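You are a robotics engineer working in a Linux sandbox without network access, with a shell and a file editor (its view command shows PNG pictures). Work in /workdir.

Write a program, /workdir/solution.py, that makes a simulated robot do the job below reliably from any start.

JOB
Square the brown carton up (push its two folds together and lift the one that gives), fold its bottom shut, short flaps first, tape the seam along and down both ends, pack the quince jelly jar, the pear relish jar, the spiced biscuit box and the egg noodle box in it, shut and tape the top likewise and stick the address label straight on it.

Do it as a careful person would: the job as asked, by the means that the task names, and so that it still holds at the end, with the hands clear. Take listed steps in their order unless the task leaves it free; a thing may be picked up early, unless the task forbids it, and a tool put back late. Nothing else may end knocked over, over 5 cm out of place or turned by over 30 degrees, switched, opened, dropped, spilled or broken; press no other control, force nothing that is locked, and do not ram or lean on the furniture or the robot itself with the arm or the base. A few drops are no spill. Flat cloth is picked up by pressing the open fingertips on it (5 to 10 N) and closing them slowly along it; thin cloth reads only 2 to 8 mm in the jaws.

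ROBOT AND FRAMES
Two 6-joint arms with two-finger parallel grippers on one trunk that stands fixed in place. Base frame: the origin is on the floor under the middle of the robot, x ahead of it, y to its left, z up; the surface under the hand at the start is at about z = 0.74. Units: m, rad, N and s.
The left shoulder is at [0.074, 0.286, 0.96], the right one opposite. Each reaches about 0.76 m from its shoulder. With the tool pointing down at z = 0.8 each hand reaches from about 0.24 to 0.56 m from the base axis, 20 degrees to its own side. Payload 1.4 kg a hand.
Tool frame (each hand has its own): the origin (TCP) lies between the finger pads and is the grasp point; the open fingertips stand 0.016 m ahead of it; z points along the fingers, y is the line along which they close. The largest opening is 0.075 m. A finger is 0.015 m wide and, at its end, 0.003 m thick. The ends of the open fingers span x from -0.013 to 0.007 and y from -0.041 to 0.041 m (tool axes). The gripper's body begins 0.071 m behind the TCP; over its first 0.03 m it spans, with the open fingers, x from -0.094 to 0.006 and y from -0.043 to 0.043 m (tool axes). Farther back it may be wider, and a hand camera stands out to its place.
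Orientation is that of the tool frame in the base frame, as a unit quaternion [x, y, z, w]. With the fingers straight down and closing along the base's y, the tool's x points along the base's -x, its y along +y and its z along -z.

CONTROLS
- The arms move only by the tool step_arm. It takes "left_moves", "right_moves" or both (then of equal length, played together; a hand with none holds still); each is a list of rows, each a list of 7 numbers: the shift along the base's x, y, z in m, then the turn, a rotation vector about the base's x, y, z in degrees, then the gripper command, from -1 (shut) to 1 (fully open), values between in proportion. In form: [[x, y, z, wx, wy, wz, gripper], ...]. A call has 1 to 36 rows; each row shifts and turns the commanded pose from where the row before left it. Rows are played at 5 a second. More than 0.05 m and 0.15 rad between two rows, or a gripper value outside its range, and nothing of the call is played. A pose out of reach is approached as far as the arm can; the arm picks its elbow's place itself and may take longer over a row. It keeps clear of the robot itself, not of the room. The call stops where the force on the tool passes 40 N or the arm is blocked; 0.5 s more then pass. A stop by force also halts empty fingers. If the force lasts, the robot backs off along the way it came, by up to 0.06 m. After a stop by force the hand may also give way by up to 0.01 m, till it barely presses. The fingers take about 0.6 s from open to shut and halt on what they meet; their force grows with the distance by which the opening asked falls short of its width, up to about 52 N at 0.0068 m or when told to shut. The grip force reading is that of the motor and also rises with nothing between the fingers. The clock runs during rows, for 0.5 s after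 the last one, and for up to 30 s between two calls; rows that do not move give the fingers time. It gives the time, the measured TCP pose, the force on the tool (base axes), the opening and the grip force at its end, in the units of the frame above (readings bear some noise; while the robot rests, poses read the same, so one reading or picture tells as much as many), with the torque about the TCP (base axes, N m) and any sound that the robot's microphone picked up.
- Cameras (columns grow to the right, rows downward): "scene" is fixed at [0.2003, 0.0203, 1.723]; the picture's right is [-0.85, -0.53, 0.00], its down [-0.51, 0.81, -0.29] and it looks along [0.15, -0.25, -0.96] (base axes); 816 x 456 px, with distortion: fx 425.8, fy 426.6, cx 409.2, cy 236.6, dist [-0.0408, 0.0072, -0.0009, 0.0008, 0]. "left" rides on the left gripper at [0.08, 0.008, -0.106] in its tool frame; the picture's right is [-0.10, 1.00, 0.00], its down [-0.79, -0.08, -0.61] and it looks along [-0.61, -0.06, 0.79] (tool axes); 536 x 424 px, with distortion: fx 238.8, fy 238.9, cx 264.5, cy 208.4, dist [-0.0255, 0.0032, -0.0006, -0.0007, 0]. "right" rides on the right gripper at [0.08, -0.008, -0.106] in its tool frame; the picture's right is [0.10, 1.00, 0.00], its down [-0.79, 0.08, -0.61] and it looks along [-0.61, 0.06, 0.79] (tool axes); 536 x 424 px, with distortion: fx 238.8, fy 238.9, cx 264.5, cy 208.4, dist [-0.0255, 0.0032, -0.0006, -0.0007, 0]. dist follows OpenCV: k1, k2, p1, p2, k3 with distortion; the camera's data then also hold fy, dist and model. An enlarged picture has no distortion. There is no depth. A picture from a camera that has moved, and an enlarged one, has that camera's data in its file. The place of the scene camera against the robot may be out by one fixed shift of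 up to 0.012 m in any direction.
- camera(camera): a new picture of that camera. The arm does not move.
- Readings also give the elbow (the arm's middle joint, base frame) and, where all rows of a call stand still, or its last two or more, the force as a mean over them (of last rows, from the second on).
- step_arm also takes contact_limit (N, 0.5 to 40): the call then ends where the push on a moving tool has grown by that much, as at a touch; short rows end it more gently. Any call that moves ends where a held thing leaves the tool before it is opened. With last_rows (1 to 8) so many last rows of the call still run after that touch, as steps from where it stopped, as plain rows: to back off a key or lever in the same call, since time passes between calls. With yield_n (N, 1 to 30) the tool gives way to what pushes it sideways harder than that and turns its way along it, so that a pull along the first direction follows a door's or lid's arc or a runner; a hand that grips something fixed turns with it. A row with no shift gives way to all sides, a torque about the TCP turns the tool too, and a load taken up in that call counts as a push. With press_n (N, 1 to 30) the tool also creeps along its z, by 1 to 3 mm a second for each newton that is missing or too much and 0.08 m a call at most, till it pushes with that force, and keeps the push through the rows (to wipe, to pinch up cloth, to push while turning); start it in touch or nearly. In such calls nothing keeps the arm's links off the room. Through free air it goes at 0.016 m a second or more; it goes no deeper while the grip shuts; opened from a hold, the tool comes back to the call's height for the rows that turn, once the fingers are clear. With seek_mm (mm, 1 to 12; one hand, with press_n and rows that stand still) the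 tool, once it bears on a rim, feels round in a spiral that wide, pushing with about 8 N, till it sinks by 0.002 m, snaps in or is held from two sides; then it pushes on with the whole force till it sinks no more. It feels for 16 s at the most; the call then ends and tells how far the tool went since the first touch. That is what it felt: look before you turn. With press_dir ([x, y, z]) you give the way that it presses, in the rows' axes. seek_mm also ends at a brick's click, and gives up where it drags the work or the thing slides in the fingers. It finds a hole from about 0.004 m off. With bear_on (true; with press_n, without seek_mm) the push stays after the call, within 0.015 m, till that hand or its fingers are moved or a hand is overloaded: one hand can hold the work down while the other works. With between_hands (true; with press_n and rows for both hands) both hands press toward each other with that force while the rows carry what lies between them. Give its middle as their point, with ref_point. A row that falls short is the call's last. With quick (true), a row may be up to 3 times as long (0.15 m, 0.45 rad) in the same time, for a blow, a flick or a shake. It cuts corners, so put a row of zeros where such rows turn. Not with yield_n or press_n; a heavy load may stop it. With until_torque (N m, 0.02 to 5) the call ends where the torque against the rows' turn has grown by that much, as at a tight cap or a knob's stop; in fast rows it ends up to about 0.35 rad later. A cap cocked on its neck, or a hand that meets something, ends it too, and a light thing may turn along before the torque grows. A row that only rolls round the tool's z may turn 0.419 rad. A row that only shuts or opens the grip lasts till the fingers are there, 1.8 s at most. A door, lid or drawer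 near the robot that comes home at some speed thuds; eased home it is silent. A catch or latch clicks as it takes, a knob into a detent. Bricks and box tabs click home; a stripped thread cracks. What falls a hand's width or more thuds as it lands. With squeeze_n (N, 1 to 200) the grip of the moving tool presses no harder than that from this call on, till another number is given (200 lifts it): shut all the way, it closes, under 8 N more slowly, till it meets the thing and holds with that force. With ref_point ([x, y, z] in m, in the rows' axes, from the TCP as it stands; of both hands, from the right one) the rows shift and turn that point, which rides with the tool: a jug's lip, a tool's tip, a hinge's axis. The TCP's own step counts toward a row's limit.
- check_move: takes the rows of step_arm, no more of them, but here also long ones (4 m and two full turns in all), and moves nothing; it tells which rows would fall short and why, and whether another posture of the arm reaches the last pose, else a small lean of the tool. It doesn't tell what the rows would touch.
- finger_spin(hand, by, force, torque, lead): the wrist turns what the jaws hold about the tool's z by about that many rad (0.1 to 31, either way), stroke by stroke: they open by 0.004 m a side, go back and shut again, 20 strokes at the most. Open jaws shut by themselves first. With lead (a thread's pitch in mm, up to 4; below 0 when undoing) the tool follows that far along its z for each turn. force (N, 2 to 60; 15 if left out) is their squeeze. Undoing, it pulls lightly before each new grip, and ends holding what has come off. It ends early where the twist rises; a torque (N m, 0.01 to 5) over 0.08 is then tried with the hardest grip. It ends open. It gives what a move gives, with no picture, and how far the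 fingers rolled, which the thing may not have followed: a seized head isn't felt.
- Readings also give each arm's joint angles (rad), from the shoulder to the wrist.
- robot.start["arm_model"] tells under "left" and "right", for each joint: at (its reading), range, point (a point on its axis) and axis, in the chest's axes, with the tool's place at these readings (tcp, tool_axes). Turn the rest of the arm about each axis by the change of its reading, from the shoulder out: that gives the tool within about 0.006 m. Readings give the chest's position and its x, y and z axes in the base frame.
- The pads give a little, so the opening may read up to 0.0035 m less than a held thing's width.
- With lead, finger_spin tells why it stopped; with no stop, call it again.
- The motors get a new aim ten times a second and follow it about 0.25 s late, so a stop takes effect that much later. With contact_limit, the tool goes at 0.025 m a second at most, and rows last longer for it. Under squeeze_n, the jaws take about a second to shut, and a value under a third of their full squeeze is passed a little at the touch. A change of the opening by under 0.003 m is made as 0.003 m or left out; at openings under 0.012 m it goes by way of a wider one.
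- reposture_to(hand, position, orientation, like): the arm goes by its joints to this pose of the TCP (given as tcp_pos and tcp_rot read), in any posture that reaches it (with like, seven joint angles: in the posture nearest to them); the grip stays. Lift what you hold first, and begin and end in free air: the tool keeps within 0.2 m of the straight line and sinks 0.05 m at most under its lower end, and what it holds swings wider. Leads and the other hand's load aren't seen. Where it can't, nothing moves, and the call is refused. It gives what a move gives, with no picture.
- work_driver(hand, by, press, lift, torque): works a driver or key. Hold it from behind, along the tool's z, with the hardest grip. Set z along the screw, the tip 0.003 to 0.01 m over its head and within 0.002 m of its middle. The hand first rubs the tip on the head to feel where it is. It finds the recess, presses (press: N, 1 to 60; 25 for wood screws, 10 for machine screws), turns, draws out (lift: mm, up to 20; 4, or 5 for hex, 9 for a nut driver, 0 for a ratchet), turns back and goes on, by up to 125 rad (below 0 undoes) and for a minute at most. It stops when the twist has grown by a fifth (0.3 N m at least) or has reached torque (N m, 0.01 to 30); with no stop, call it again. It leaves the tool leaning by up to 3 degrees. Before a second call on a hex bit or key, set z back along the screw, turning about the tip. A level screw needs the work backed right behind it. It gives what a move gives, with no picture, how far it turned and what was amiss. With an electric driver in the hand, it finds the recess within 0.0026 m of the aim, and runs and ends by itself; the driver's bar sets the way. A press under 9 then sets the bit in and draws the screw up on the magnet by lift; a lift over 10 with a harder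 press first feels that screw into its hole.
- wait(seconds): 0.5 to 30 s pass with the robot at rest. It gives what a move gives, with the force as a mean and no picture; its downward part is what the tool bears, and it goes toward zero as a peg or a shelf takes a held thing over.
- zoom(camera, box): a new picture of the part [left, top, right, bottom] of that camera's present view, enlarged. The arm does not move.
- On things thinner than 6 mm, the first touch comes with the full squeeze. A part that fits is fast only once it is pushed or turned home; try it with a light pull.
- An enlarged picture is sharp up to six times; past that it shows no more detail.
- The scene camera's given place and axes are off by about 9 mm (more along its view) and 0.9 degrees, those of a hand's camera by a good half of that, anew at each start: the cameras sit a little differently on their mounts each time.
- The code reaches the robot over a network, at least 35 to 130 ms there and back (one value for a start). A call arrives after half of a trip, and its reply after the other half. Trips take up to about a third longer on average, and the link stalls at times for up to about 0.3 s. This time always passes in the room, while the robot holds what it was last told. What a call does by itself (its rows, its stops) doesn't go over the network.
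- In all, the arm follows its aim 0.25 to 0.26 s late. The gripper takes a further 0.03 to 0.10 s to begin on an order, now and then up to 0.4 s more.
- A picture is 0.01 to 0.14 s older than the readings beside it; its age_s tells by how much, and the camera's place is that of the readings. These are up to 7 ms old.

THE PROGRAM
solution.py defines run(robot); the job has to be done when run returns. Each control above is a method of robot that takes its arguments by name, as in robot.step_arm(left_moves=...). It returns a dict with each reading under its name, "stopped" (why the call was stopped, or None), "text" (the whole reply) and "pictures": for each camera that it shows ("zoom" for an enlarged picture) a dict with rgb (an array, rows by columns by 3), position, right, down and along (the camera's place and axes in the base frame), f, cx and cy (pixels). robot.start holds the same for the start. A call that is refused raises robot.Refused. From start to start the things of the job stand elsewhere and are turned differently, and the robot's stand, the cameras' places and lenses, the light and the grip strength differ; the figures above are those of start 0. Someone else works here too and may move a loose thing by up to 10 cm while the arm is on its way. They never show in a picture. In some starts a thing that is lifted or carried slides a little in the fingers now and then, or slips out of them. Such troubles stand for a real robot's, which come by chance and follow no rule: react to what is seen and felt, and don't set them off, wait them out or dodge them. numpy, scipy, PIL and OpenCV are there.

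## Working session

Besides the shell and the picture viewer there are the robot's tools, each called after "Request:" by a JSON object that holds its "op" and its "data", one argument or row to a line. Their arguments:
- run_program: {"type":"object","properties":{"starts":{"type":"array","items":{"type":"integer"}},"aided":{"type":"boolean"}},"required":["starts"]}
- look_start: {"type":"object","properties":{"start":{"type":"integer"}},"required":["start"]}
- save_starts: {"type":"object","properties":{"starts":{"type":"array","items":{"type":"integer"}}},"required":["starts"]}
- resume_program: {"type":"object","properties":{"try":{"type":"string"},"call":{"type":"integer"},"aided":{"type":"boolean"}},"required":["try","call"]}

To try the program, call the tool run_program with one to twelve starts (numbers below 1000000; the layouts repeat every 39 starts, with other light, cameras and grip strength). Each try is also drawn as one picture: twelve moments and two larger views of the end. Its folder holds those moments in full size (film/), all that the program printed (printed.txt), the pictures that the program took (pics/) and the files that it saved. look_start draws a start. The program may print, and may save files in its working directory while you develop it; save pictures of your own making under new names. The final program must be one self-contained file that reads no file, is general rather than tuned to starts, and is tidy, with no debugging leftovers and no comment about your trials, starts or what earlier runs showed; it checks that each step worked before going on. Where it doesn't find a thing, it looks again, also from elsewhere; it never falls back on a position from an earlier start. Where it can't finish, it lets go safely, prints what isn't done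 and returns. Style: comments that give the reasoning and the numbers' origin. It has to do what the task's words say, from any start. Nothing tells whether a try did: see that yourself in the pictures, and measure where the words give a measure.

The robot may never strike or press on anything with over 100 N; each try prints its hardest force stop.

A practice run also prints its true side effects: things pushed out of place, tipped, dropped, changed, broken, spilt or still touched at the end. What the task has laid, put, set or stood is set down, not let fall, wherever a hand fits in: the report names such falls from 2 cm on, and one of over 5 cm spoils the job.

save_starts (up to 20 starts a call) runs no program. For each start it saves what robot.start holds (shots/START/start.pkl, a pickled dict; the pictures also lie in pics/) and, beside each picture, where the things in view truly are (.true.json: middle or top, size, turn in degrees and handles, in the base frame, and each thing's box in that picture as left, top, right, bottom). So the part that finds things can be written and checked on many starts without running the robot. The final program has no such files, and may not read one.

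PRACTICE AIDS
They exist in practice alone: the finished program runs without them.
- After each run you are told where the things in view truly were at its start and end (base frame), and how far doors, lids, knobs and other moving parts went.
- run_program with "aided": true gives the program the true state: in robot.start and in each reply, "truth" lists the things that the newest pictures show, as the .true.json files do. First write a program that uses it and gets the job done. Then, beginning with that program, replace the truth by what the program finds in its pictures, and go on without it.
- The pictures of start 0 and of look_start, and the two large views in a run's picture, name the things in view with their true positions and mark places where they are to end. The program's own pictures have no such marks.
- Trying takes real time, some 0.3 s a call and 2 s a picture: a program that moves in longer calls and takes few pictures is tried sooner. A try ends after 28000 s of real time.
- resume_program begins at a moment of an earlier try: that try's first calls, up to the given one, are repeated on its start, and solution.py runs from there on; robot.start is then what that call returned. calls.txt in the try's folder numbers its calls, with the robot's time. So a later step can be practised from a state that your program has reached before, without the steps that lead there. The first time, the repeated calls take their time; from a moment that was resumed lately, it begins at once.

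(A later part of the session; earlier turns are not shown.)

```bash
cd /workdir && cat src/a_math.py src/b_rig.py
```

```text
import math

import cv2
import numpy as np
from scipy.optimize import least_squares
from scipy.spatial.transform import Rotation

X, Y, Z = np.eye(3)
TABLE = 0.74
BOARD = TABLE + 0.008  # top of the two wooden boards


class Trouble(Exception):
    """A step cannot be done; the text says which."""


# ---------------------------------------------------------------- geometry

def vec(*values):
    return np.array(values, float)


def norm(v):
    return float(np.linalg.norm(v))


def unit(v):
    return np.asarray(v, float) / np.linalg.norm(v)


def cross(a, b):
    return np.array([a[1] * b[2] - a[2] * b[1], a[2] * b[0] - a[0] * b[2], a[0] * b[1] - a[1] * b[0]])


def turn(rotvec):
    return cv2.Rodrigues(np.asarray(rotvec, float))[0]


def rot(axis, degrees):
    return turn(unit(axis) * math.radians(degrees))


def rotvec(R):
    return Rotation.from_matrix(R).as_rotvec()


def cos(degrees):
    return math.cos(math.radians(degrees))


def sin(degrees):
    return math.sin(math.radians(degrees))


def heading(v):
    return math.degrees(math.atan2(v[1], v[0]))


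def wrap(degrees, period=360):
    return (degrees + period / 2) % period - period / 2


def axes(z, x=None, y=None):
    """Right-handed axes with this z, and x or y as near as can be to the given one."""
    z = unit(z)
    if x is None:
        x = cross(y, z)
    x = unit(x - z * np.dot(x, z))
    return np.column_stack([x, cross(z, x), z])


class Pose:
    """A frame: origin p and axes R. pose @ pose chains frames, pose @ points places points."""

    def __init__(self, p=(0, 0, 0), R=np.eye(3)):
        self.p, self.R = np.array(p, float), np.array(R, float)

    def __matmul__(self, other):
        if isinstance(other, Pose):
            return Pose(self.p + self.R @ other.p, self.R @ other.R)
        return self.p + np.asarray(other, float) @ self.R.T

    def __add__(self, shift):
        return Pose(self.p + shift, self.R)

    def __sub__(self, shift):
        return Pose(self.p - shift, self.R)

    def inv(self):
        return Pose(-self.p @ self.R, self.R.T)

    def toward(self, other, share):
        return Pose(self.p + share * (other.p - self.p), turn(share * rotvec(other.R @ self.R.T)) @ self.R)

    def turned(self, R, about):
        return Pose(about + R @ (self.p - about), R @ self.R)


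# ---------------------------------------------------------------- arm model
# Lengths and joint ranges are those of robot.start["arm_model"], whose third joint is fixed
# and left out here. side is +1 for the right arm and -1 for the left, its mirror image.

RANGE = np.array([[-2.583, 3.019], [-1.536, 2.059], [0.035, 3.054],
                  [-1.536, 1.536], [0.035, 3.107], [-2.059, 2.059]])
UPPER_ARM, FOREARM, WRIST = vec(0, 0, 0.264), vec(-0.06, 0, 0.245), vec(0, 0, 0.074)
HAND = vec(0.044, 0, 0.1664)  # from the fifth joint to the TCP, tool axes
TIP = vec(-0.003, 0, 0.016)  # middle of the fingers' ends, tool axes


def chain(side, q):
    """A point on each joint's axis, the axes, and the tool's pose."""
    R = turn(side * q[0] * Z)
    at = vec(0.06, -0.3 * side, 0.96)
    points, spins = [at], [side * Z]
    at = at + 0.02 * R[:, 0]
    for angle, link in zip(q[1:4], (UPPER_ARM, FOREARM, WRIST)):
        points.append(at)
        spins.append(R[:, 1])
        R = R @ turn(angle * Y)
        at = at + R @ link
    spins.append(side * R[:, 0])
    R = R @ turn(side * (q[4] - math.pi / 2) * X)
    spins.append(side * R[:, 2])
    R = R @ turn(side * q[5] * Z)
    return np.array(points + [at, at]), np.array(spins), Pose(at + R @ HAND, R)


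def forward(side, q):
    return chain(side, q)[2]


def inverse(side, pose):
    """The joint angles of a tool pose (elbow up), or None beyond the arm's length."""
    w = pose.p - pose.R @ HAND - vec(0.06, -0.3 * side, 0.96)
    azimuth = math.atan2(w[1], w[0])
    R = turn(-azimuth * Z) @ pose.R
    pitch = math.atan2(R[0, 2], R[2, 2])
    out = math.hypot(w[0], w[1]) - 0.02 - WRIST[2] * math.sin(pitch)
    up = w[2] - WRIST[2] * math.cos(pitch)
    a, b = UPPER_ARM[2], math.hypot(FOREARM[0], FOREARM[2])
    bend = (out * out + up * up - a * a - b * b) / (2 * a * b)
    if abs(bend) > 1:
        return None
    bend = math.acos(bend)
    q2 = math.atan2(out, up) - math.atan2(b * math.sin(bend), a + b * math.cos(bend))
    q3 = bend + math.atan2(-FOREARM[0], FOREARM[2])
    level = vec(math.cos(pitch), 0, -math.sin(pitch))
    return vec(side * azimuth, q2, q3, wrap(pitch - q2 - q3, 2 * math.pi),
               math.acos(min(1, max(-1, side * R[1, 2]))),
               side * math.atan2(cross(level, R[:, 0]) @ R[:, 2], level @ R[:, 0]))


def joint_torques(side, q, loads):
    """Torques at the joints of forces given as (point in tool axes, force in base axes)."""
    points, spins, tool = chain(side, q)
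    torques = np.zeros(6)
    for at, force in loads:
        torques += (spins * np.cross(tool @ at - points, force)).sum(1)
    return torques


def own_weight(side, q):
    """Torques of the arm's weight, from rough link masses (kg) at the links' middles."""
    points, spins, tool = chain(side, q)
    middles = [*(points[1:4] + points[2:5]) / 2, points[4], tool @ vec(-0.035, 0, -0.09)]
    torques = np.zeros(6)
    for last, (mass, at) in enumerate(zip((1.4, 1.0, 0.46, 0.35, 0.65), middles), 2):
        torques[:last] += (spins * np.cross(at - points, -9.81 * mass * Z)).sum(1)[:last]
    return torques


# ---------------------------------------------------------------- driving the arms
# Each joint is a spring between its aim and its reading, with dry friction. These figures
# follow from how far the readings trail the aims under known loads. Leading the aim by
# torque / stiffness makes a hand rest where it is wanted and push with a chosen force.

STIFFNESS = vec(80, 80, 80, 10, 10, 10)  # N m / rad
FRICTION = vec(0.35, 0.75, 0.55, 0.06, 0.065, 0.047)  # N m
FLEX = np.radians([0.05, 0.05, 0.08, 0.45, 0.45, 0.45])  # rad / N m, beyond what the motors read
PLAY = math.radians(0.26)  # slack of the first joint; weight takes up that of the others
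WIDEST = 0.075


class Arm:
    """One arm. Poses and joint angles are true ones unless their name says read or aim."""

    def __init__(self, name):
        self.name, self.side = name, 1 if name == "right" else -1
        self.offset = np.zeros(6)  # true minus read joint angles, found by calibrate()
        self.mount = None  # the hand camera in tool axes
        self.carried = []  # weight of what is held, as loads for joint_torques
        self.held = np.zeros((0, 4))  # its shape, as balls in tool axes
        self.lead, self.trim, self.slack = np.zeros(6), np.zeros(6), 0.0
        self.aim = self.goal = self.grip = None

    def take_reading(self, reply):
        self.read = np.delete(np.array(reply[self.name + "_joint angles"], float), 2)
        self.read_pose = Pose(reply[self.name + "_tcp_pos"],
                              Rotation.from_quat(reply[self.name + "_tcp_rot"]).as_matrix())
        self.width = reply[self.name + "_gripper_width"]

    def sag(self, q):
        weight = own_weight(self.side, q) + joint_torques(self.side, q, self.carried)
        return FLEX * weight + vec(self.slack, 0, 0, 0, 0, 0)

    @property
    def q(self):
        return self.read + self.offset + self.sag(self.read) - FLEX * self.strain()

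    @property
    def pose(self):
        return forward(self.side, self.q)

    @property
    def tip(self):
        return self.pose @ TIP

    @property
    def target(self):
        return forward(self.side, self.goal)

    def forget_aim(self):
        """After a stop the robot aims at where it stands."""
        self.aim = self.read_pose
        self.lead, self.trim, self.push = np.zeros(6), np.zeros(6), np.zeros(6)
        self.goal = self.q

    def room(self, q):
        """How far (rad) the nearest joint is from its end."""
        if q is None:
            return -9.0
        return min((q - self.offset - RANGE[:, 0]).min(), (RANGE[:, 1] - q + self.offset).min())

    def solve(self, pose):
        q = inverse(self.side, pose)
        if self.room(q) < -0.03:
            raise Trouble(f"the {self.name} hand cannot reach {np.round(pose.p, 2)}")
        return q

    def line(self, *poses, step=0.025, rows=1):
        """Joint angles, one set a row, along straight lines through the poses."""
        path, start = [], self.target
        for end in poses:
            count = math.ceil(max(rows, norm(end.p - start.p) / step, norm(rotvec(end.R @ start.R.T)) / (4 * step)))
            path += [self.solve(start.toward(end, k / count)) for k in range(1, count + 1)]
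            start = end
        return path

    def aim_for(self, q, push):
        """The aim that brings the joints to q while they exert the torques push."""
        moved = q - self.goal
        self.lead = np.clip(self.lead + 3 * moved, -FRICTION / STIFFNESS, FRICTION / STIFFNESS)
        self.slack = float(np.clip(self.slack - moved[0], -PLAY, PLAY))
        self.goal, self.push = q, push
        torques = push - joint_torques(self.side, q, self.carried)
        aim = q - self.offset - self.sag(q) + torques / STIFFNESS + FLEX * push + self.lead + self.trim
        aim = np.clip(aim, RANGE[:, 0] + 0.004, RANGE[:, 1] - 0.004)
        aim[2] = max(aim[2], 0.27)  # short of the stretched elbow, where two postures meet
        return forward(self.side, aim)

    def strain(self):
        """Torques that the joints exert on what the hand touches, from how far they trail."""
        aimed = inverse(self.side, self.aim)
        trail = np.zeros(6) if aimed is None else aimed - self.read - self.lead - self.trim
        return trail * STIFFNESS + joint_torques(self.side, self.read, self.carried)

    def felt(self, at=TIP):
        """The force that the hand exerts at a point given in tool axes."""
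        points, spins, tool = chain(self.side, self.q)
        levers = np.cross(spins, tool @ at - points)
        return np.linalg.lstsq(levers / FRICTION[:, None], self.strain() / FRICTION, rcond=None)[0]


class Rig:
    """The robot: plays paths of true joint angles and takes pictures with true camera poses."""

    def __init__(self, robot):
        self.robot = robot
        self.left, self.right = self.arms = Arm("left"), Arm("right")
        for arm in self.arms:
            arm.take_reading(robot.start)
            arm.forget_aim()
            arm.grip = WIDEST
            arm.mount = arm.read_pose.inv() @ View(robot.start["pictures"][arm.name]).pose
        self.scene = View(robot.start["pictures"]["scene"]).pose
        self.scene_error = Pose()

    def play(self, paths, forces=None, grips=None, **options):
        """Play {arm: path} together; False if the robot stopped on the way.

        forces maps an arm to the (point in tool axes, force) that it exerts at the path's end,
        or to a list of these, one a row. grips maps an arm to its opening (m) at the end."""
        count = max(map(len, paths.values()))
        tracks = {}
        for arm, path in paths.items():
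            force, push0, grip0 = (forces or {}).get(arm), arm.push, arm.grip
            arm.grip = (grips or {}).get(arm, grip0)
            tracks[arm] = [(arm.aim, grip0)]
            for k in range(count):
                q, share = path[min(k, len(path) - 1)], (k + 1) / count
                if isinstance(force, list):
                    push = joint_torques(arm.side, q, [force[min(k, len(force) - 1)]])
                else:
                    push = (1 - share) * push0 + share * joint_torques(arm.side, q, [force] if force else [])
                tracks[arm].append((arm.aim_for(q, push), grip0 + share * (arm.grip - grip0)))
            arm.aim = tracks[arm][-1][0]
        rows = {arm: [] for arm in paths}
        for k in range(count):
            steps = {arm: (t[k + 1][0].p - t[k][0].p, rotvec(t[k + 1][0].R @ t[k][0].R.T))
                     for arm, t in tracks.items()}
            # A row may be 0.05 m and 0.15 rad long at the most.
            parts = max(1 + int(max(norm(shift) / 0.048, norm(spin) / 0.145)) for shift, spin in steps.values())
            for arm, (shift, spin) in steps.items():
                grip = min(1.0, max(-1.0, 2 * tracks[arm][k + 1][1] / WIDEST - 1))
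                rows[arm] += [[*(shift / parts).tolist(), *np.degrees(spin / parts).tolist(), float(grip)]] * parts
        for first in range(0, len(next(iter(rows.values()))), 36):
            moves = {arm.name + "_moves": r[first:first + 36] for arm, r in rows.items()}
            reply = self.reply = self.robot.step_arm(**moves, **options)
            for arm in self.arms:
                arm.take_reading(reply)
            if reply["stopped"] or "out of reach" in reply["text"]:
                for arm in paths:
                    arm.forget_aim()
                return False
        return True

    def move(self, arm, *poses, force=None, grip=None, step=0.025, rows=1, **options):
        """Straight lines of one hand; force is exerted at the fingertips."""
        return self.play({arm: arm.line(*poses, step=step, rows=rows)},
                         None if force is None else {arm: (TIP, force)},
                         None if grip is None else {arm: grip}, **options)

    def settle(self, *arms):
        """In free air, work off what friction has left between the goal and the hand."""
        for _ in range(3):
            off = [arm for arm in arms if norm(arm.pose.p - arm.target.p) > 0.0012]
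            if not off:
                return
            for arm in off:
                arm.trim = np.clip(arm.trim + arm.goal - arm.q, -0.04, 0.04)
            self.play({arm: [arm.goal] * 2 for arm in off})

    def look(self, arm=None, box=None):
        """A picture by a hand's camera or, with no arm, the scene's; enlarged if box is given."""
        name = arm.name if arm else "scene"
        if box is None:
            reply = self.robot.camera(camera=name)
        else:
            reply, name = self.robot.zoom(camera=name, box=[int(round(b)) for b in box]), "zoom"
        view = View(reply["pictures"][name], arm)
        if arm:
            view.pose = arm.pose @ arm.mount
        else:
            view.pose = self.scene_error @ view.pose
        return view


def joint_line(side, start, end, step=0.035):
    """Joint angles, one set a row, on the straight way in joint space; eased at both ends."""
    probes = [forward(side, start + (end - start) * k / 8) for k in range(9)]
    length = sum(max(norm(a.p - b.p), norm(rotvec(a.R @ b.R.T)) / 3.6) for a, b in zip(probes, probes[1:]))
    count = math.ceil(length / step) + 2
    speeds = np.minimum(1, np.minimum(np.arange(count) + 1, count - np.arange(count)) / 2.5)
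    return [start + (end - start) * share for share in np.cumsum(speeds) / speeds.sum()]


# ---------------------------------------------------------------- pictures

class View:
    """A picture with its camera's pose (x right, y down, z along) and lens."""

    def __init__(self, picture, arm=None):
        self.rgb, self.arm = np.ascontiguousarray(picture["rgb"]), arm
        U, _, W = np.linalg.svd(np.column_stack([picture["right"], picture["down"], picture["along"]]))
        self.pose = Pose(picture["position"], U @ W)
        self.f = picture["f"]
        self.K = np.array([[self.f, 0, picture["cx"]], [0, picture.get("fy", self.f), picture["cy"]], [0, 0, 1]])
        self.dist = np.array(picture.get("dist", np.zeros(5)), float)
        self.size = self.rgb.shape[1::-1]
        if arm:
            self.q, self.width = arm.q - arm.offset, arm.width

    def project(self, points):
        """Pixels of base-frame points; far outside the picture for points that it cannot show."""
        c = (np.asarray(points, float) - self.pose.p) @ self.pose.R
        x, y = c[..., 0] / np.maximum(c[..., 2], 1e-3), c[..., 1] / np.maximum(c[..., 2], 1e-3)
        k1, k2, p1, p2, k3 = self.dist
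        r2 = np.minimum(x * x + y * y, 3.0)  # the lens model holds within the field of view only
        radial = 1 + r2 * (k1 + r2 * (k2 + r2 * k3))
        xc, yc = np.clip(x, -2, 2), np.clip(y, -2, 2)
        u = x * radial + 2 * p1 * xc * yc + p2 * (r2 + 2 * xc * xc)
        v = y * radial + 2 * p2 * xc * yc + p1 * (r2 + 2 * yc * yc)
        return np.stack([self.K[0, 0] * u + self.K[0, 2], self.K[1, 1] * v + self.K[1, 2]], -1)

    def sight(self, pixels):
        """Lines of sight through pixels in the camera's axes, with z = 1."""
        flat = cv2.undistortPoints(np.asarray(pixels, float).reshape(-1, 1, 2), self.K, self.dist).reshape(-1, 2)
        return np.column_stack([flat, np.ones(len(flat))])

    def on_level(self, pixels, z):
        rays = self.sight(pixels) @ self.pose.R.T
        return self.pose.p + rays * ((z - self.pose.p[2]) / rays[:, 2])[:, None]
```

```bash
cd /workdir && cat src/c_calib.py src/d_space.py src/z_dev.py
```

```text
# ---------------------------------------------------------------- calibration
# The joints' zeros are out by a few degrees, which puts a hand some 2 cm off. Pictures of the
# table from a few postures of each arm pin them down, and the three cameras' mounts as well.

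# Outline of the open gripper in its own camera's picture, with a margin.
OWN_GRIPPER = np.array([[200, 155], [45, 285], [40, 350], [100, 424], [450, 424], [495, 335], [455, 265],
                        [340, 150], [305, 175], [305, 295], [225, 295], [235, 175]])


def features(view):
    """Lines of sight, RootSIFT descriptors and colours of a picture's features."""
    grey = cv2.cvtColor(view.rgb, cv2.COLOR_RGB2GRAY)
    grey = (255 * (grey / 255) ** 0.7).astype(np.uint8)  # lifts the faint pattern of the table
    mask = np.full(grey.shape, 255, np.uint8)
    if view.arm:
        cv2.fillPoly(mask, [OWN_GRIPPER], 0)
    sift = cv2.SIFT_create(2500, contrastThreshold=0.01, enable_precise_upscale=True)
    keys, words = sift.detectAndCompute(grey, mask)
    pixels = np.array([k.pt for k in keys])
    column, row = pixels.astype(int).T
    return view.sight(pixels), np.sqrt(words / words.sum(1, keepdims=True)), cv2.blur(view.rgb, (5, 5))[row, column]


def pair_up(words_a, words_b):
    """Indices of features that are each other's clearly best match."""
    alike = words_a @ words_b.T
    best = alike.argmax(1)
    second, first = np.sqrt(np.maximum(2 - 2 * np.partition(alike, -2, axis=1)[:, -2:], 0)).T
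    good = (first < 0.8 * second) & (alike.argmax(0)[best] == np.arange(len(best)))
    return np.nonzero(good)[0], best[good]


class Survey:
    """Bundle adjustment of the views.

    Unknowns: for each arm 6 joint offsets and the shift and turn of its camera (12 each), the
    shift and turn of the scene camera (6), and 6 small joint errors for each view."""

    def __init__(self, views):
        self.views = views
        self.given = [view.pose for view in views]
        self.x = np.zeros(30 + 6 * len(views))
        # Spreads: from the stated errors of joints and mounts, and the joints' play.
        arm = [0.04] * 6 + [0.003] * 3 + [0.005] * 3
        self.spread = np.array(arm * 2 + [0.008] * 3 + [0.012] * 3 + [0.002] * 6 * len(views))
        self.sights, words, self.colours = zip(*map(features, views))
        pairs = [(i, j, *pair_up(words[i], words[j])) for i in range(len(views)) for j in range(i)]
        self.matches = np.array([(i, a, j, b) for i, j, As, Bs in pairs if len(As) >= 10 for a, b in zip(As, Bs)])

    def cameras(self, x):
        """Camera places, axes, and the derivatives of their shifts and turns by x."""
        places, frames, slopes = [], [], np.zeros((len(self.views), 6, len(x)))
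        for k, view in enumerate(self.views):
            if view.arm:
                at, own = 6 + 6 * view.arm.side, 30 + 6 * k
                points, spins, tool = chain(view.arm.side, view.q + x[at:at + 6] + x[own:own + 6])
                pose = tool @ self.shifted(view.arm.mount, x[at + 6:at + 12])
                joints = np.hstack([np.cross(spins, pose.p - points), spins]).T
                slopes[k, :, at:at + 6] = slopes[k, :, own:own + 6] = joints
                slopes[k, :, at + 6:at + 12] = np.kron(np.eye(2), tool.R)
            else:
                pose = self.shifted(self.given[k], x[24:30])
                slopes[k, :, 24:30] = np.eye(6)
            places.append(pose.p)
            frames.append(pose.R)
        return np.array(places), np.array(frames), slopes

    @staticmethod
    def shifted(pose, by):
        return Pose(pose.p + by[:3], turn(by[3:]) @ pose.R)

    def rough(self):
        """Fit the joint offsets so that matched lines of sight meet; keep the matches that do."""
        i, a, j, b = self.matches.T
        sight_a, sight_b = (np.array([unit(self.sights[v][k]) for v, k in zip(vs, ks)]) for vs, ks in ((i, a), (j, b)))
        free = np.r_[0:6, 12:18]

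        def misses(offsets):
            self.x[free] = offsets
            places, frames, _ = self.cameras(self.x)
            ray_a, ray_b = np.einsum("nij,nj->ni", frames[i], sight_a), np.einsum("nij,nj->ni", frames[j], sight_b)
            base = places[j] - places[i]
            side_a, side_b = np.cross(base, ray_a), np.cross(base, ray_b)
            return 240 * (side_a * ray_b).sum(1) / np.sqrt((side_a ** 2 + side_b ** 2).sum(1) + 1e-9)

        offsets = np.zeros(12)
        for pixels in (15, 6, 3):
            offsets = least_squares(lambda o: np.r_[misses(o), o / 0.03], offsets, loss="cauchy", f_scale=pixels).x
        self.matches = self.matches[np.abs(misses(offsets)) < 7]

    def tracks(self):
        """Groups of (view, feature) that show one and the same point."""
        group = {}
        for i, a, j, b in self.matches.tolist():
            one, other = group.setdefault((i, a), [(i, a)]), group.setdefault((j, b), [(j, b)])
            if not {v for v, _ in one} & {v for v, _ in other}:
                one += other
                group.update((seen, one) for seen in other)
        return [t for t in {id(t): t for t in group.values()}.values() if len(t) >= 3]

    def adjust(self):
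        """Gauss-Newton on the pixel errors; returns how many features fit in each view."""
        tracks = self.tracks()
        view, point = np.array([(v, n) for n, t in enumerate(tracks) for v, _ in t]).T
        sight = np.array([self.sights[v][k] for t in tracks for v, k in t])
        focal = np.array([v.f for v in self.views])[view]
        # Points on the green table, or on the tan boards and flat carton, have a known height.
        red, green, _ = np.array([np.mean([self.colours[v][k] for v, k in t], 0) for t in tracks]).T
        level = np.where(red > 1.15 * green, BOARD + 0.0015, TABLE)
        level_spread = np.where(red > 1.15 * green, 0.003, 0.002)

        def summed(values):
            total = np.zeros((len(tracks),) + values.shape[1:])
            np.add.at(total, point, values)
            return total

        places, frames, _ = self.cameras(self.x)
        rays = np.einsum("nij,nj->ni", frames[view], sight / np.linalg.norm(sight, axis=1)[:, None])
        across = np.eye(3) - rays[:, :, None] * rays[:, None, :]
        P = np.linalg.solve(summed(across) + 1e-9 * np.eye(3), summed(across @ places[view][:, :, None]))[..., 0]
        for pixels in (8, 8, 5, 5, 3, 3, 2, 2, 1.5, 1, 1, 1, 0.7, 0.7, 0.7, 0.7):
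            places, frames, slopes = self.cameras(self.x)
            away = P[point] - places[view]
            c = np.einsum("nji,nj->ni", frames[view], away)
            error = (c[:, :2] / c[:, 2:] - sight[:, :2]) * focal[:, None]
            size = np.linalg.norm(error, axis=1)
            weight = (c[:, 2] > 0.05) / (1 + (size / pixels) ** 2) / 0.4 ** 2  # features are good to 0.4 px
            lens = np.concatenate([np.broadcast_to(np.eye(2), (len(c), 2, 2)), -(c[:, :2] / c[:, 2:])[..., None]], 2)
            by_point = lens @ frames[view].transpose(0, 2, 1) * (focal / c[:, 2])[:, None, None]
            by_camera = np.concatenate([-by_point, np.cross(by_point, away[:, None])], 2)
            H_point = summed(np.einsum("n,nai,naj->nij", weight, by_point, by_point)) + 10 * np.eye(3)
            g_point = summed(np.einsum("n,nai,na->ni", weight, by_point, error))
            if pixels <= 1:
                height = P[:, 2] - level
                flat = (np.abs(height) < 0.012) & (P[:, 0] > 0.22) & (P[:, 0] < 0.9) & (np.abs(P[:, 1]) < 0.8)
                pull = flat / (level_spread ** 2 + height ** 2)
                H_point[:, 2, 2] += pull
                g_point[:, 2] += pull * height
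            by_x = np.einsum("nai,nij->naj", by_camera, slopes[view]) * np.sqrt(weight)[:, None, None]
            mixed = summed(np.einsum("nai,naj->nij", by_point * np.sqrt(weight)[:, None, None], by_x))
            solved = np.linalg.solve(H_point, mixed)
            by_x = by_x.reshape(-1, len(self.x))
            H = by_x.T @ by_x - np.tensordot(mixed, solved, ((0, 1), (0, 1))) + np.diag(self.spread ** -2)
            g = (by_x.T @ (error * np.sqrt(weight)[:, None]).ravel() - np.einsum("tij,ti->j", solved, g_point)
                 + self.x / self.spread ** 2)
            step = -np.linalg.solve(H, g)
            P -= np.linalg.solve(H_point, g_point[..., None])[..., 0] + solved @ step
            self.x += step
        self.doubt = np.linalg.inv(H)
        self.points = P[summed(size < 1) >= 3]
        return np.bincount(view[size < 1], minlength=len(self.views))

    def apply(self, rig):
        places, frames, _ = self.cameras(self.x)
        for view, given, place, frame in zip(self.views, self.given, places, frames):
            view.pose = Pose(place, frame)
            if not view.arm:
                rig.scene_error = view.pose @ given.inv()
        for arm in rig.arms:
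            at = 6 + 6 * arm.side
            arm.offset, arm.mount = self.x[at:at + 6].copy(), self.shifted(arm.mount, self.x[at + 6:at + 12])
            arm.goal = arm.goal + arm.offset


# Postures (degrees) for the survey, the same for both arms: every joint takes a wide range of
# angles, the table stays in view, and the hand keeps 0.09 m above the tallest thing on it.
SURVEY = np.radians([[-25, -20, 120, 60, 60, -80], [30, 35, 75, 80, 115, -65], [55, 25, 105, 75, 135, -100],
                     [60, 0, 135, 10, 135, -55], [55, 45, 50, 80, 120, 35], [30, 15, 90, 80, 110, 90],
                     [-10, 5, 130, 15, 35, 85], [-35, 25, 105, 80, 50, 70]])
PARKED = np.radians([-55, -10, 100, 75, 90, 0])  # out to the side, clear of the work and of the scene camera


def calibrate(rig):
    """Find the joint offsets and camera mounts; returns the views with their true poses."""
    rig.play({arm: joint_line(arm.side, arm.goal, PARKED) for arm in rig.arms})
    views = [rig.look()]
    for arm in rig.arms:
        for q in SURVEY:
            rig.play({arm: joint_line(arm.side, arm.goal, q, step=0.04) + [q]})
            views.append(rig.look(arm))
        rig.play({arm: joint_line(arm.side, arm.goal, PARKED)})
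    survey = Survey(views)
    survey.rough()
    fitting = survey.adjust()
    print("calibration:", fitting, np.degrees(survey.x[:6]).round(2), np.degrees(survey.x[12:18]).round(2))
    survey.apply(rig)
    rig.landmarks = survey.points
    return views


# ---------------------------------------------------------------- keeping clear
# The arms are covered with balls (rows of x, y, z, radius) and the room with boxes.

class Box:
    def __init__(self, pose, size):
        self.pose, self.half = pose, np.asarray(size, float) / 2

    def gaps(self, balls):
        beyond = np.abs((balls[:, :3] - self.pose.p) @ self.pose.R) - self.half
        return np.linalg.norm(np.maximum(beyond, 0), axis=1) + np.minimum(beyond.max(1), 0) - balls[:, 3]

    def corners(self):
        return self.pose @ (self.half * [[x, y, z] for x in (-1, 1) for y in (-1, 1) for z in (-1, 1)])


TABLE_TOP = Box(Pose((0.7, 0, TABLE - 0.05)), (1.05, 3, 0.1))
CHEST = Box(Pose((0, 0, 0.85)), (0.27, 0.8, 0.14))


def string_of(start, end, radius, count):
    return np.column_stack([np.linspace(start, end, count), np.full(count, radius)])


def placed(pose, balls):
    return np.column_stack([pose @ balls[:, :3], balls[:, 3]])


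# A finger is a flat triangle, straight along x = 0.006: its z, how far it spans toward -x, and
# half its thickness. The inner face is at y = 0.
FINGER = np.vstack([string_of((0.006 - half, half, z), (half - span, half, z), half, 2 + int(span / 0.018))
                    for z, span, half in ((0.0145, 0.008, 0.0015), (0.007, 0.014, 0.002), (0, 0.02, 0.0025),
                                          (-0.01, 0.029, 0.004), (-0.02, 0.038, 0.005), (-0.03, 0.049, 0.007),
                                          (-0.042, 0.062, 0.009), (-0.063, 0.096, 0.0125))])
PALM = np.vstack([string_of((-0.082, y, -0.085), (-0.008, y, -0.085), 0.016, 5) for y in (-0.03, 0, 0.03)]
                 + [string_of((-0.044, 0, -0.11), (-0.044, 0, -0.14), 0.032, 2), [[-0.083, 0, -0.103, 0.017]],
                    string_of((0, 0, -0.125), (0.06, 0, -0.125), 0.011, 4), [[0.085, 0, -0.12, 0.021]]])


def hand_balls(width):
    finger = FINGER + (0, width / 2, 0, 0)
    return np.vstack([finger, finger * (1, -1, 1, 1), PALM])


def arm_balls(arm, q, width=None):
    """Balls round the hand, what it holds, the wrist and the forearm; and round the upper arm."""
    points, spins, tool = chain(arm.side, q)
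    hand = placed(tool, np.vstack([hand_balls(arm.grip if width is None else width), arm.held]))
    wrist = string_of(points[4] - 0.03 * spins[4], points[4] + 0.03 * spins[4], 0.036, 3)
    return (np.vstack([hand, wrist, string_of(points[3], points[2], 0.05, 6)]),
            string_of(points[1], points[2], 0.05, 6))


def ball_gap(these, those):
    return (np.linalg.norm(these[:, None, :3] - those[:, :3], axis=2) - these[:, 3:] - those[:, 3]).min()


def clearance(arm, q, boxes, others=None, width=None):
    """The least gap between the arm and the boxes, its own upper arm and the balls others."""
    balls, upper = arm_balls(arm, q, width)
    gaps = [box.gaps(balls).min() for box in boxes] + [ball_gap(balls[:-6], upper) + 0.02]
    if others is not None:
        near = others[np.linalg.norm(others[:, :3] - balls[0, :3], axis=1) < 0.6]
        gaps += [ball_gap(balls, near) - 0.01] if len(near) else []
    return min(gaps)


def find_way(arm, start, end, boxes, others):
    """Joint-space corners of a free way from start to end (RRT-Connect, then shortened).

    It keeps 0.03 m off everything, less only as it nears an end that is itself closer."""
    reach = vec(0.45, 0.4, 0.35, 0.22, 0.18, 0.1 + 0.15 * bool(len(arm.held)))  # m of travel per rad
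    ends = [(q, clearance(arm, q, boxes, others) - 0.003) for q in (start, end)]

    def free(q):
        wanted = min([0.03] + [gap + 0.15 * norm((q - at) * reach) for at, gap in ends])
        return clearance(arm, q, boxes, others) >= wanted

    def open_between(a, b):
        count = 1 + int(norm((b - a) * reach) / 0.015)
        return all(free(a + (b - a) * k / count) for k in sorted(range(1, count + 1), key=lambda k: -(k & -k)))

    if open_between(start, end):
        return [start, end]
    chance = np.random.default_rng(0)
    trees = [[[start]], [[end]]]
    for attempt in range(1500):
        mine, theirs = trees[attempt % 2], trees[1 - attempt % 2]
        aim = start + (end - start) * chance.random() + chance.normal(size=6) * chance.uniform(0.03, 0.2) / reach
        aim = np.clip(aim, RANGE[:, 0] + arm.offset + (0, 0, 0.4, 0, 0, 0), RANGE[:, 1] + arm.offset)
        branch = min(mine, key=lambda b: norm((b[-1] - aim) * reach))
        new = branch[-1] + (aim - branch[-1]) * min(1, 0.12 / norm((aim - branch[-1]) * reach))
        if not open_between(branch[-1], new):
            continue
        mine.append(branch + [new])
        meeting = min(theirs, key=lambda b: norm((b[-1] - new) * reach))
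        if open_between(new, meeting[-1]):
            way = (mine[-1] + meeting[::-1])[::-1 if attempt % 2 else 1]
            short = [0]
            while short[-1] < len(way) - 1:
                short.append(next((k for k in range(len(way) - 1, short[-1] + 1, -1)
                                   if open_between(way[short[-1]], way[k])), short[-1] + 1))
            return [way[k] for k in short]
    raise Trouble(f"the {arm.name} arm finds no free way")


def travel(rig, arm, goal, boxes, grip=None, step=0.035):
    """Take a hand through free air to a pose or to joint angles; grip is set on the way."""
    end = arm.solve(goal) if isinstance(goal, Pose) else goal
    other = rig.left if arm is rig.right else rig.right
    grip0, arm.grip = arm.grip, max(arm.grip, grip or 0)
    way = find_way(arm, arm.goal, end, [TABLE_TOP, CHEST, *boxes], np.vstack(arm_balls(other, other.goal)))
    arm.grip = grip0
    path = [q for a, b in zip(way, way[1:]) for q in joint_line(arm.side, a, b, step) + [b]]
    if not rig.play({arm: path}, grips=None if grip is None else {arm: grip}):
        raise Trouble(f"the {arm.name} arm was stopped on its way")


# ================================================================ dev harness
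import json, os, pickle, sys, types, traceback, time
np.set_printoptions(precision=4, suppress=True, linewidth=170)
DRY = False
DOWN = np.diag([-1., 1, -1])


class Proxy:
    def __init__(s, robot):
        s.r, s.start, s.n, s.T, s.t, s.Refused = robot, robot.start, 0, {}, robot.start['time_s'], robot.Refused
        s.note(robot.start)

    def note(s, rep):
        s.now = {x['name'].replace('brown carton ', ''): x for x in rep.get('truth') or []}
        s.T.update(s.now); s.t = rep.get('time_s', s.t)

    def __getattr__(s, name):
        def call(**kw):
            rep = getattr(s.r, name)(**kw); s.n += 1; s.note(rep)
            t = rep['text']
            if rep.get('stopped'): print(f'   [{s.n}] STOP', rep['stopped'][:150])
            if 'out of reach' in t and name == 'step_arm':
                i = t.index('out of reach'); print(f'   [{s.n}] SHORT', t[max(0, i - 12):i + 170].replace('\n', ' '))
            for l in t.split('\n'):
                if any(k in l for k in ('sound', 'heard', 'thud', 'click', 'microphone')): print(f'   [{s.n}] SOUND', l[:150])
            return rep
        return call


def _register():
    m = sys.modules.setdefault('sol', types.ModuleType('sol'))
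    for k, v in list(globals().items()):
        if isinstance(v, type) and v.__module__ in (__name__, 'builtins', 'sol') and k not in dir(__builtins__):
            v.__module__ = 'sol'; setattr(m, k, v)


def ck(name, rig, st=None):
    _register(); r = rig.robot; rig.robot = None
    pickle.dump((rig, st, r.n, r.T), open(f'ck_{name}.pkl', 'wb')); rig.robot = r
    print(f'== ck {name} call {r.n} t={r.t}')


def begin(robot, path=None):
    global PX
    PX = Proxy(robot); _register()
    if path and robot.start['time_s'] > 0:
        rig, st, PX.n, T = pickle.load(open('/workdir/runs/' + path, 'rb')); rig.robot = PX; PX.T = {**T, **PX.T}
        for a in rig.arms: a.__dict__.setdefault('held', np.zeros((0, 4)))
        return rig, st
    return Rig(PX), None


def tg(name):
    x = PX.now.get(name)
    return x and {k: x[k] for k in x if k in ('centre', 'yaw', 'tilt', 'handles', 'foot_top_z', 'now')}


def tr(tag=''):
    s = f'{tag} [{PX.n}]'; x = PX.now.get('brown carton')
    if x: s += f" C={x['centre']} yaw={x['yaw']} tilt={x['tilt']}"
    for n, x in sorted(PX.now.items()):
        if 'now' in x: s += f" {''.join(w[0] for w in n.split())}={x['now']:.0f}"
    print(s)


def show(arm, tag='', at=TIP):
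    print(f'{tag} [{PX.n}] {arm.name[0]} p={arm.pose.p} err={np.round(1000 * (arm.pose.p - arm.target.p), 1)} '
          f'rerr={np.degrees(rotvec(arm.pose.R @ arm.target.R.T)).round(1)} F={arm.felt(at).round(1)} w={arm.width}')


def jgo(rig, arm, pose, grip=None, **kw):
    return rig.play({arm: joint_line(arm.side, arm.goal, arm.solve(pose), **kw)}, grips=None if grip is None else {arm: grip})


def zoom_at(rig, p, half, arm=None, tag=None):
    v = View(PX.start['pictures'][arm.name if arm else 'scene']) if not hasattr(rig, 'proto') else rig.proto[arm.name if arm else 'scene']
    v.pose = arm.pose @ arm.mount if arm else rig.scene_error @ rig.scene
    u = v.project(p); hh = half * v.f / ((np.asarray(p) - v.pose.p) @ v.pose.R[:, 2]); W, H = v.size; hh = min(hh, H / 2); hw = hh * W / H
    u = np.clip(u, (hw, hh), (W - hw, H - hh))
    z = rig.look(arm, [u[0] - hw, u[1] - hh, u[0] + hw, u[1] + hh])
    if tag: keep(z, tag)
    return z


def keep(view, tag):
    cv2.imwrite(f'k{PX.n:03d}_{tag}.jpg', view.rgb[..., ::-1], [cv2.IMWRITE_JPEG_QUALITY, 92]); return view


def eye_pose(arm, eye, at):
    best = None
    for a in range(0, 360, 15):
        T = Pose(eye, axes(np.asarray(at) - eye, x=X + 0.01 * Y) @ rot(Z, a)) @ arm.mount.inv(); q = inverse(arm.side, T)
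        if q is None: continue
        m = min(arm.room(q), 0.4) - 0.1 * abs(q[5])
        if best is None or m > best[0]: best = m, T
    return best[1]


def mark(view, pts, col=(255, 0, 0)):
    for u in view.project(np.array(pts)).reshape(-1, 2):
        if abs(u).max() < 5000: cv2.drawMarker(view.rgb, (int(round(u[0])), int(round(u[1]))), col, cv2.MARKER_CROSS, 9, 1)
    return view


def hand_marks(view, arm):
    w = arm.width / 2
    return mark(view, arm.pose @ np.array([[x, s * y, z] for s in (1, -1) for x, y, z in ((0.006, w, 0.015), (-0.008, w, 0.015), (0.006, w + 0.025, -0.06), (-0.096, w + 0.025, -0.06))] + [[0.085, 0, -0.125]]))
```

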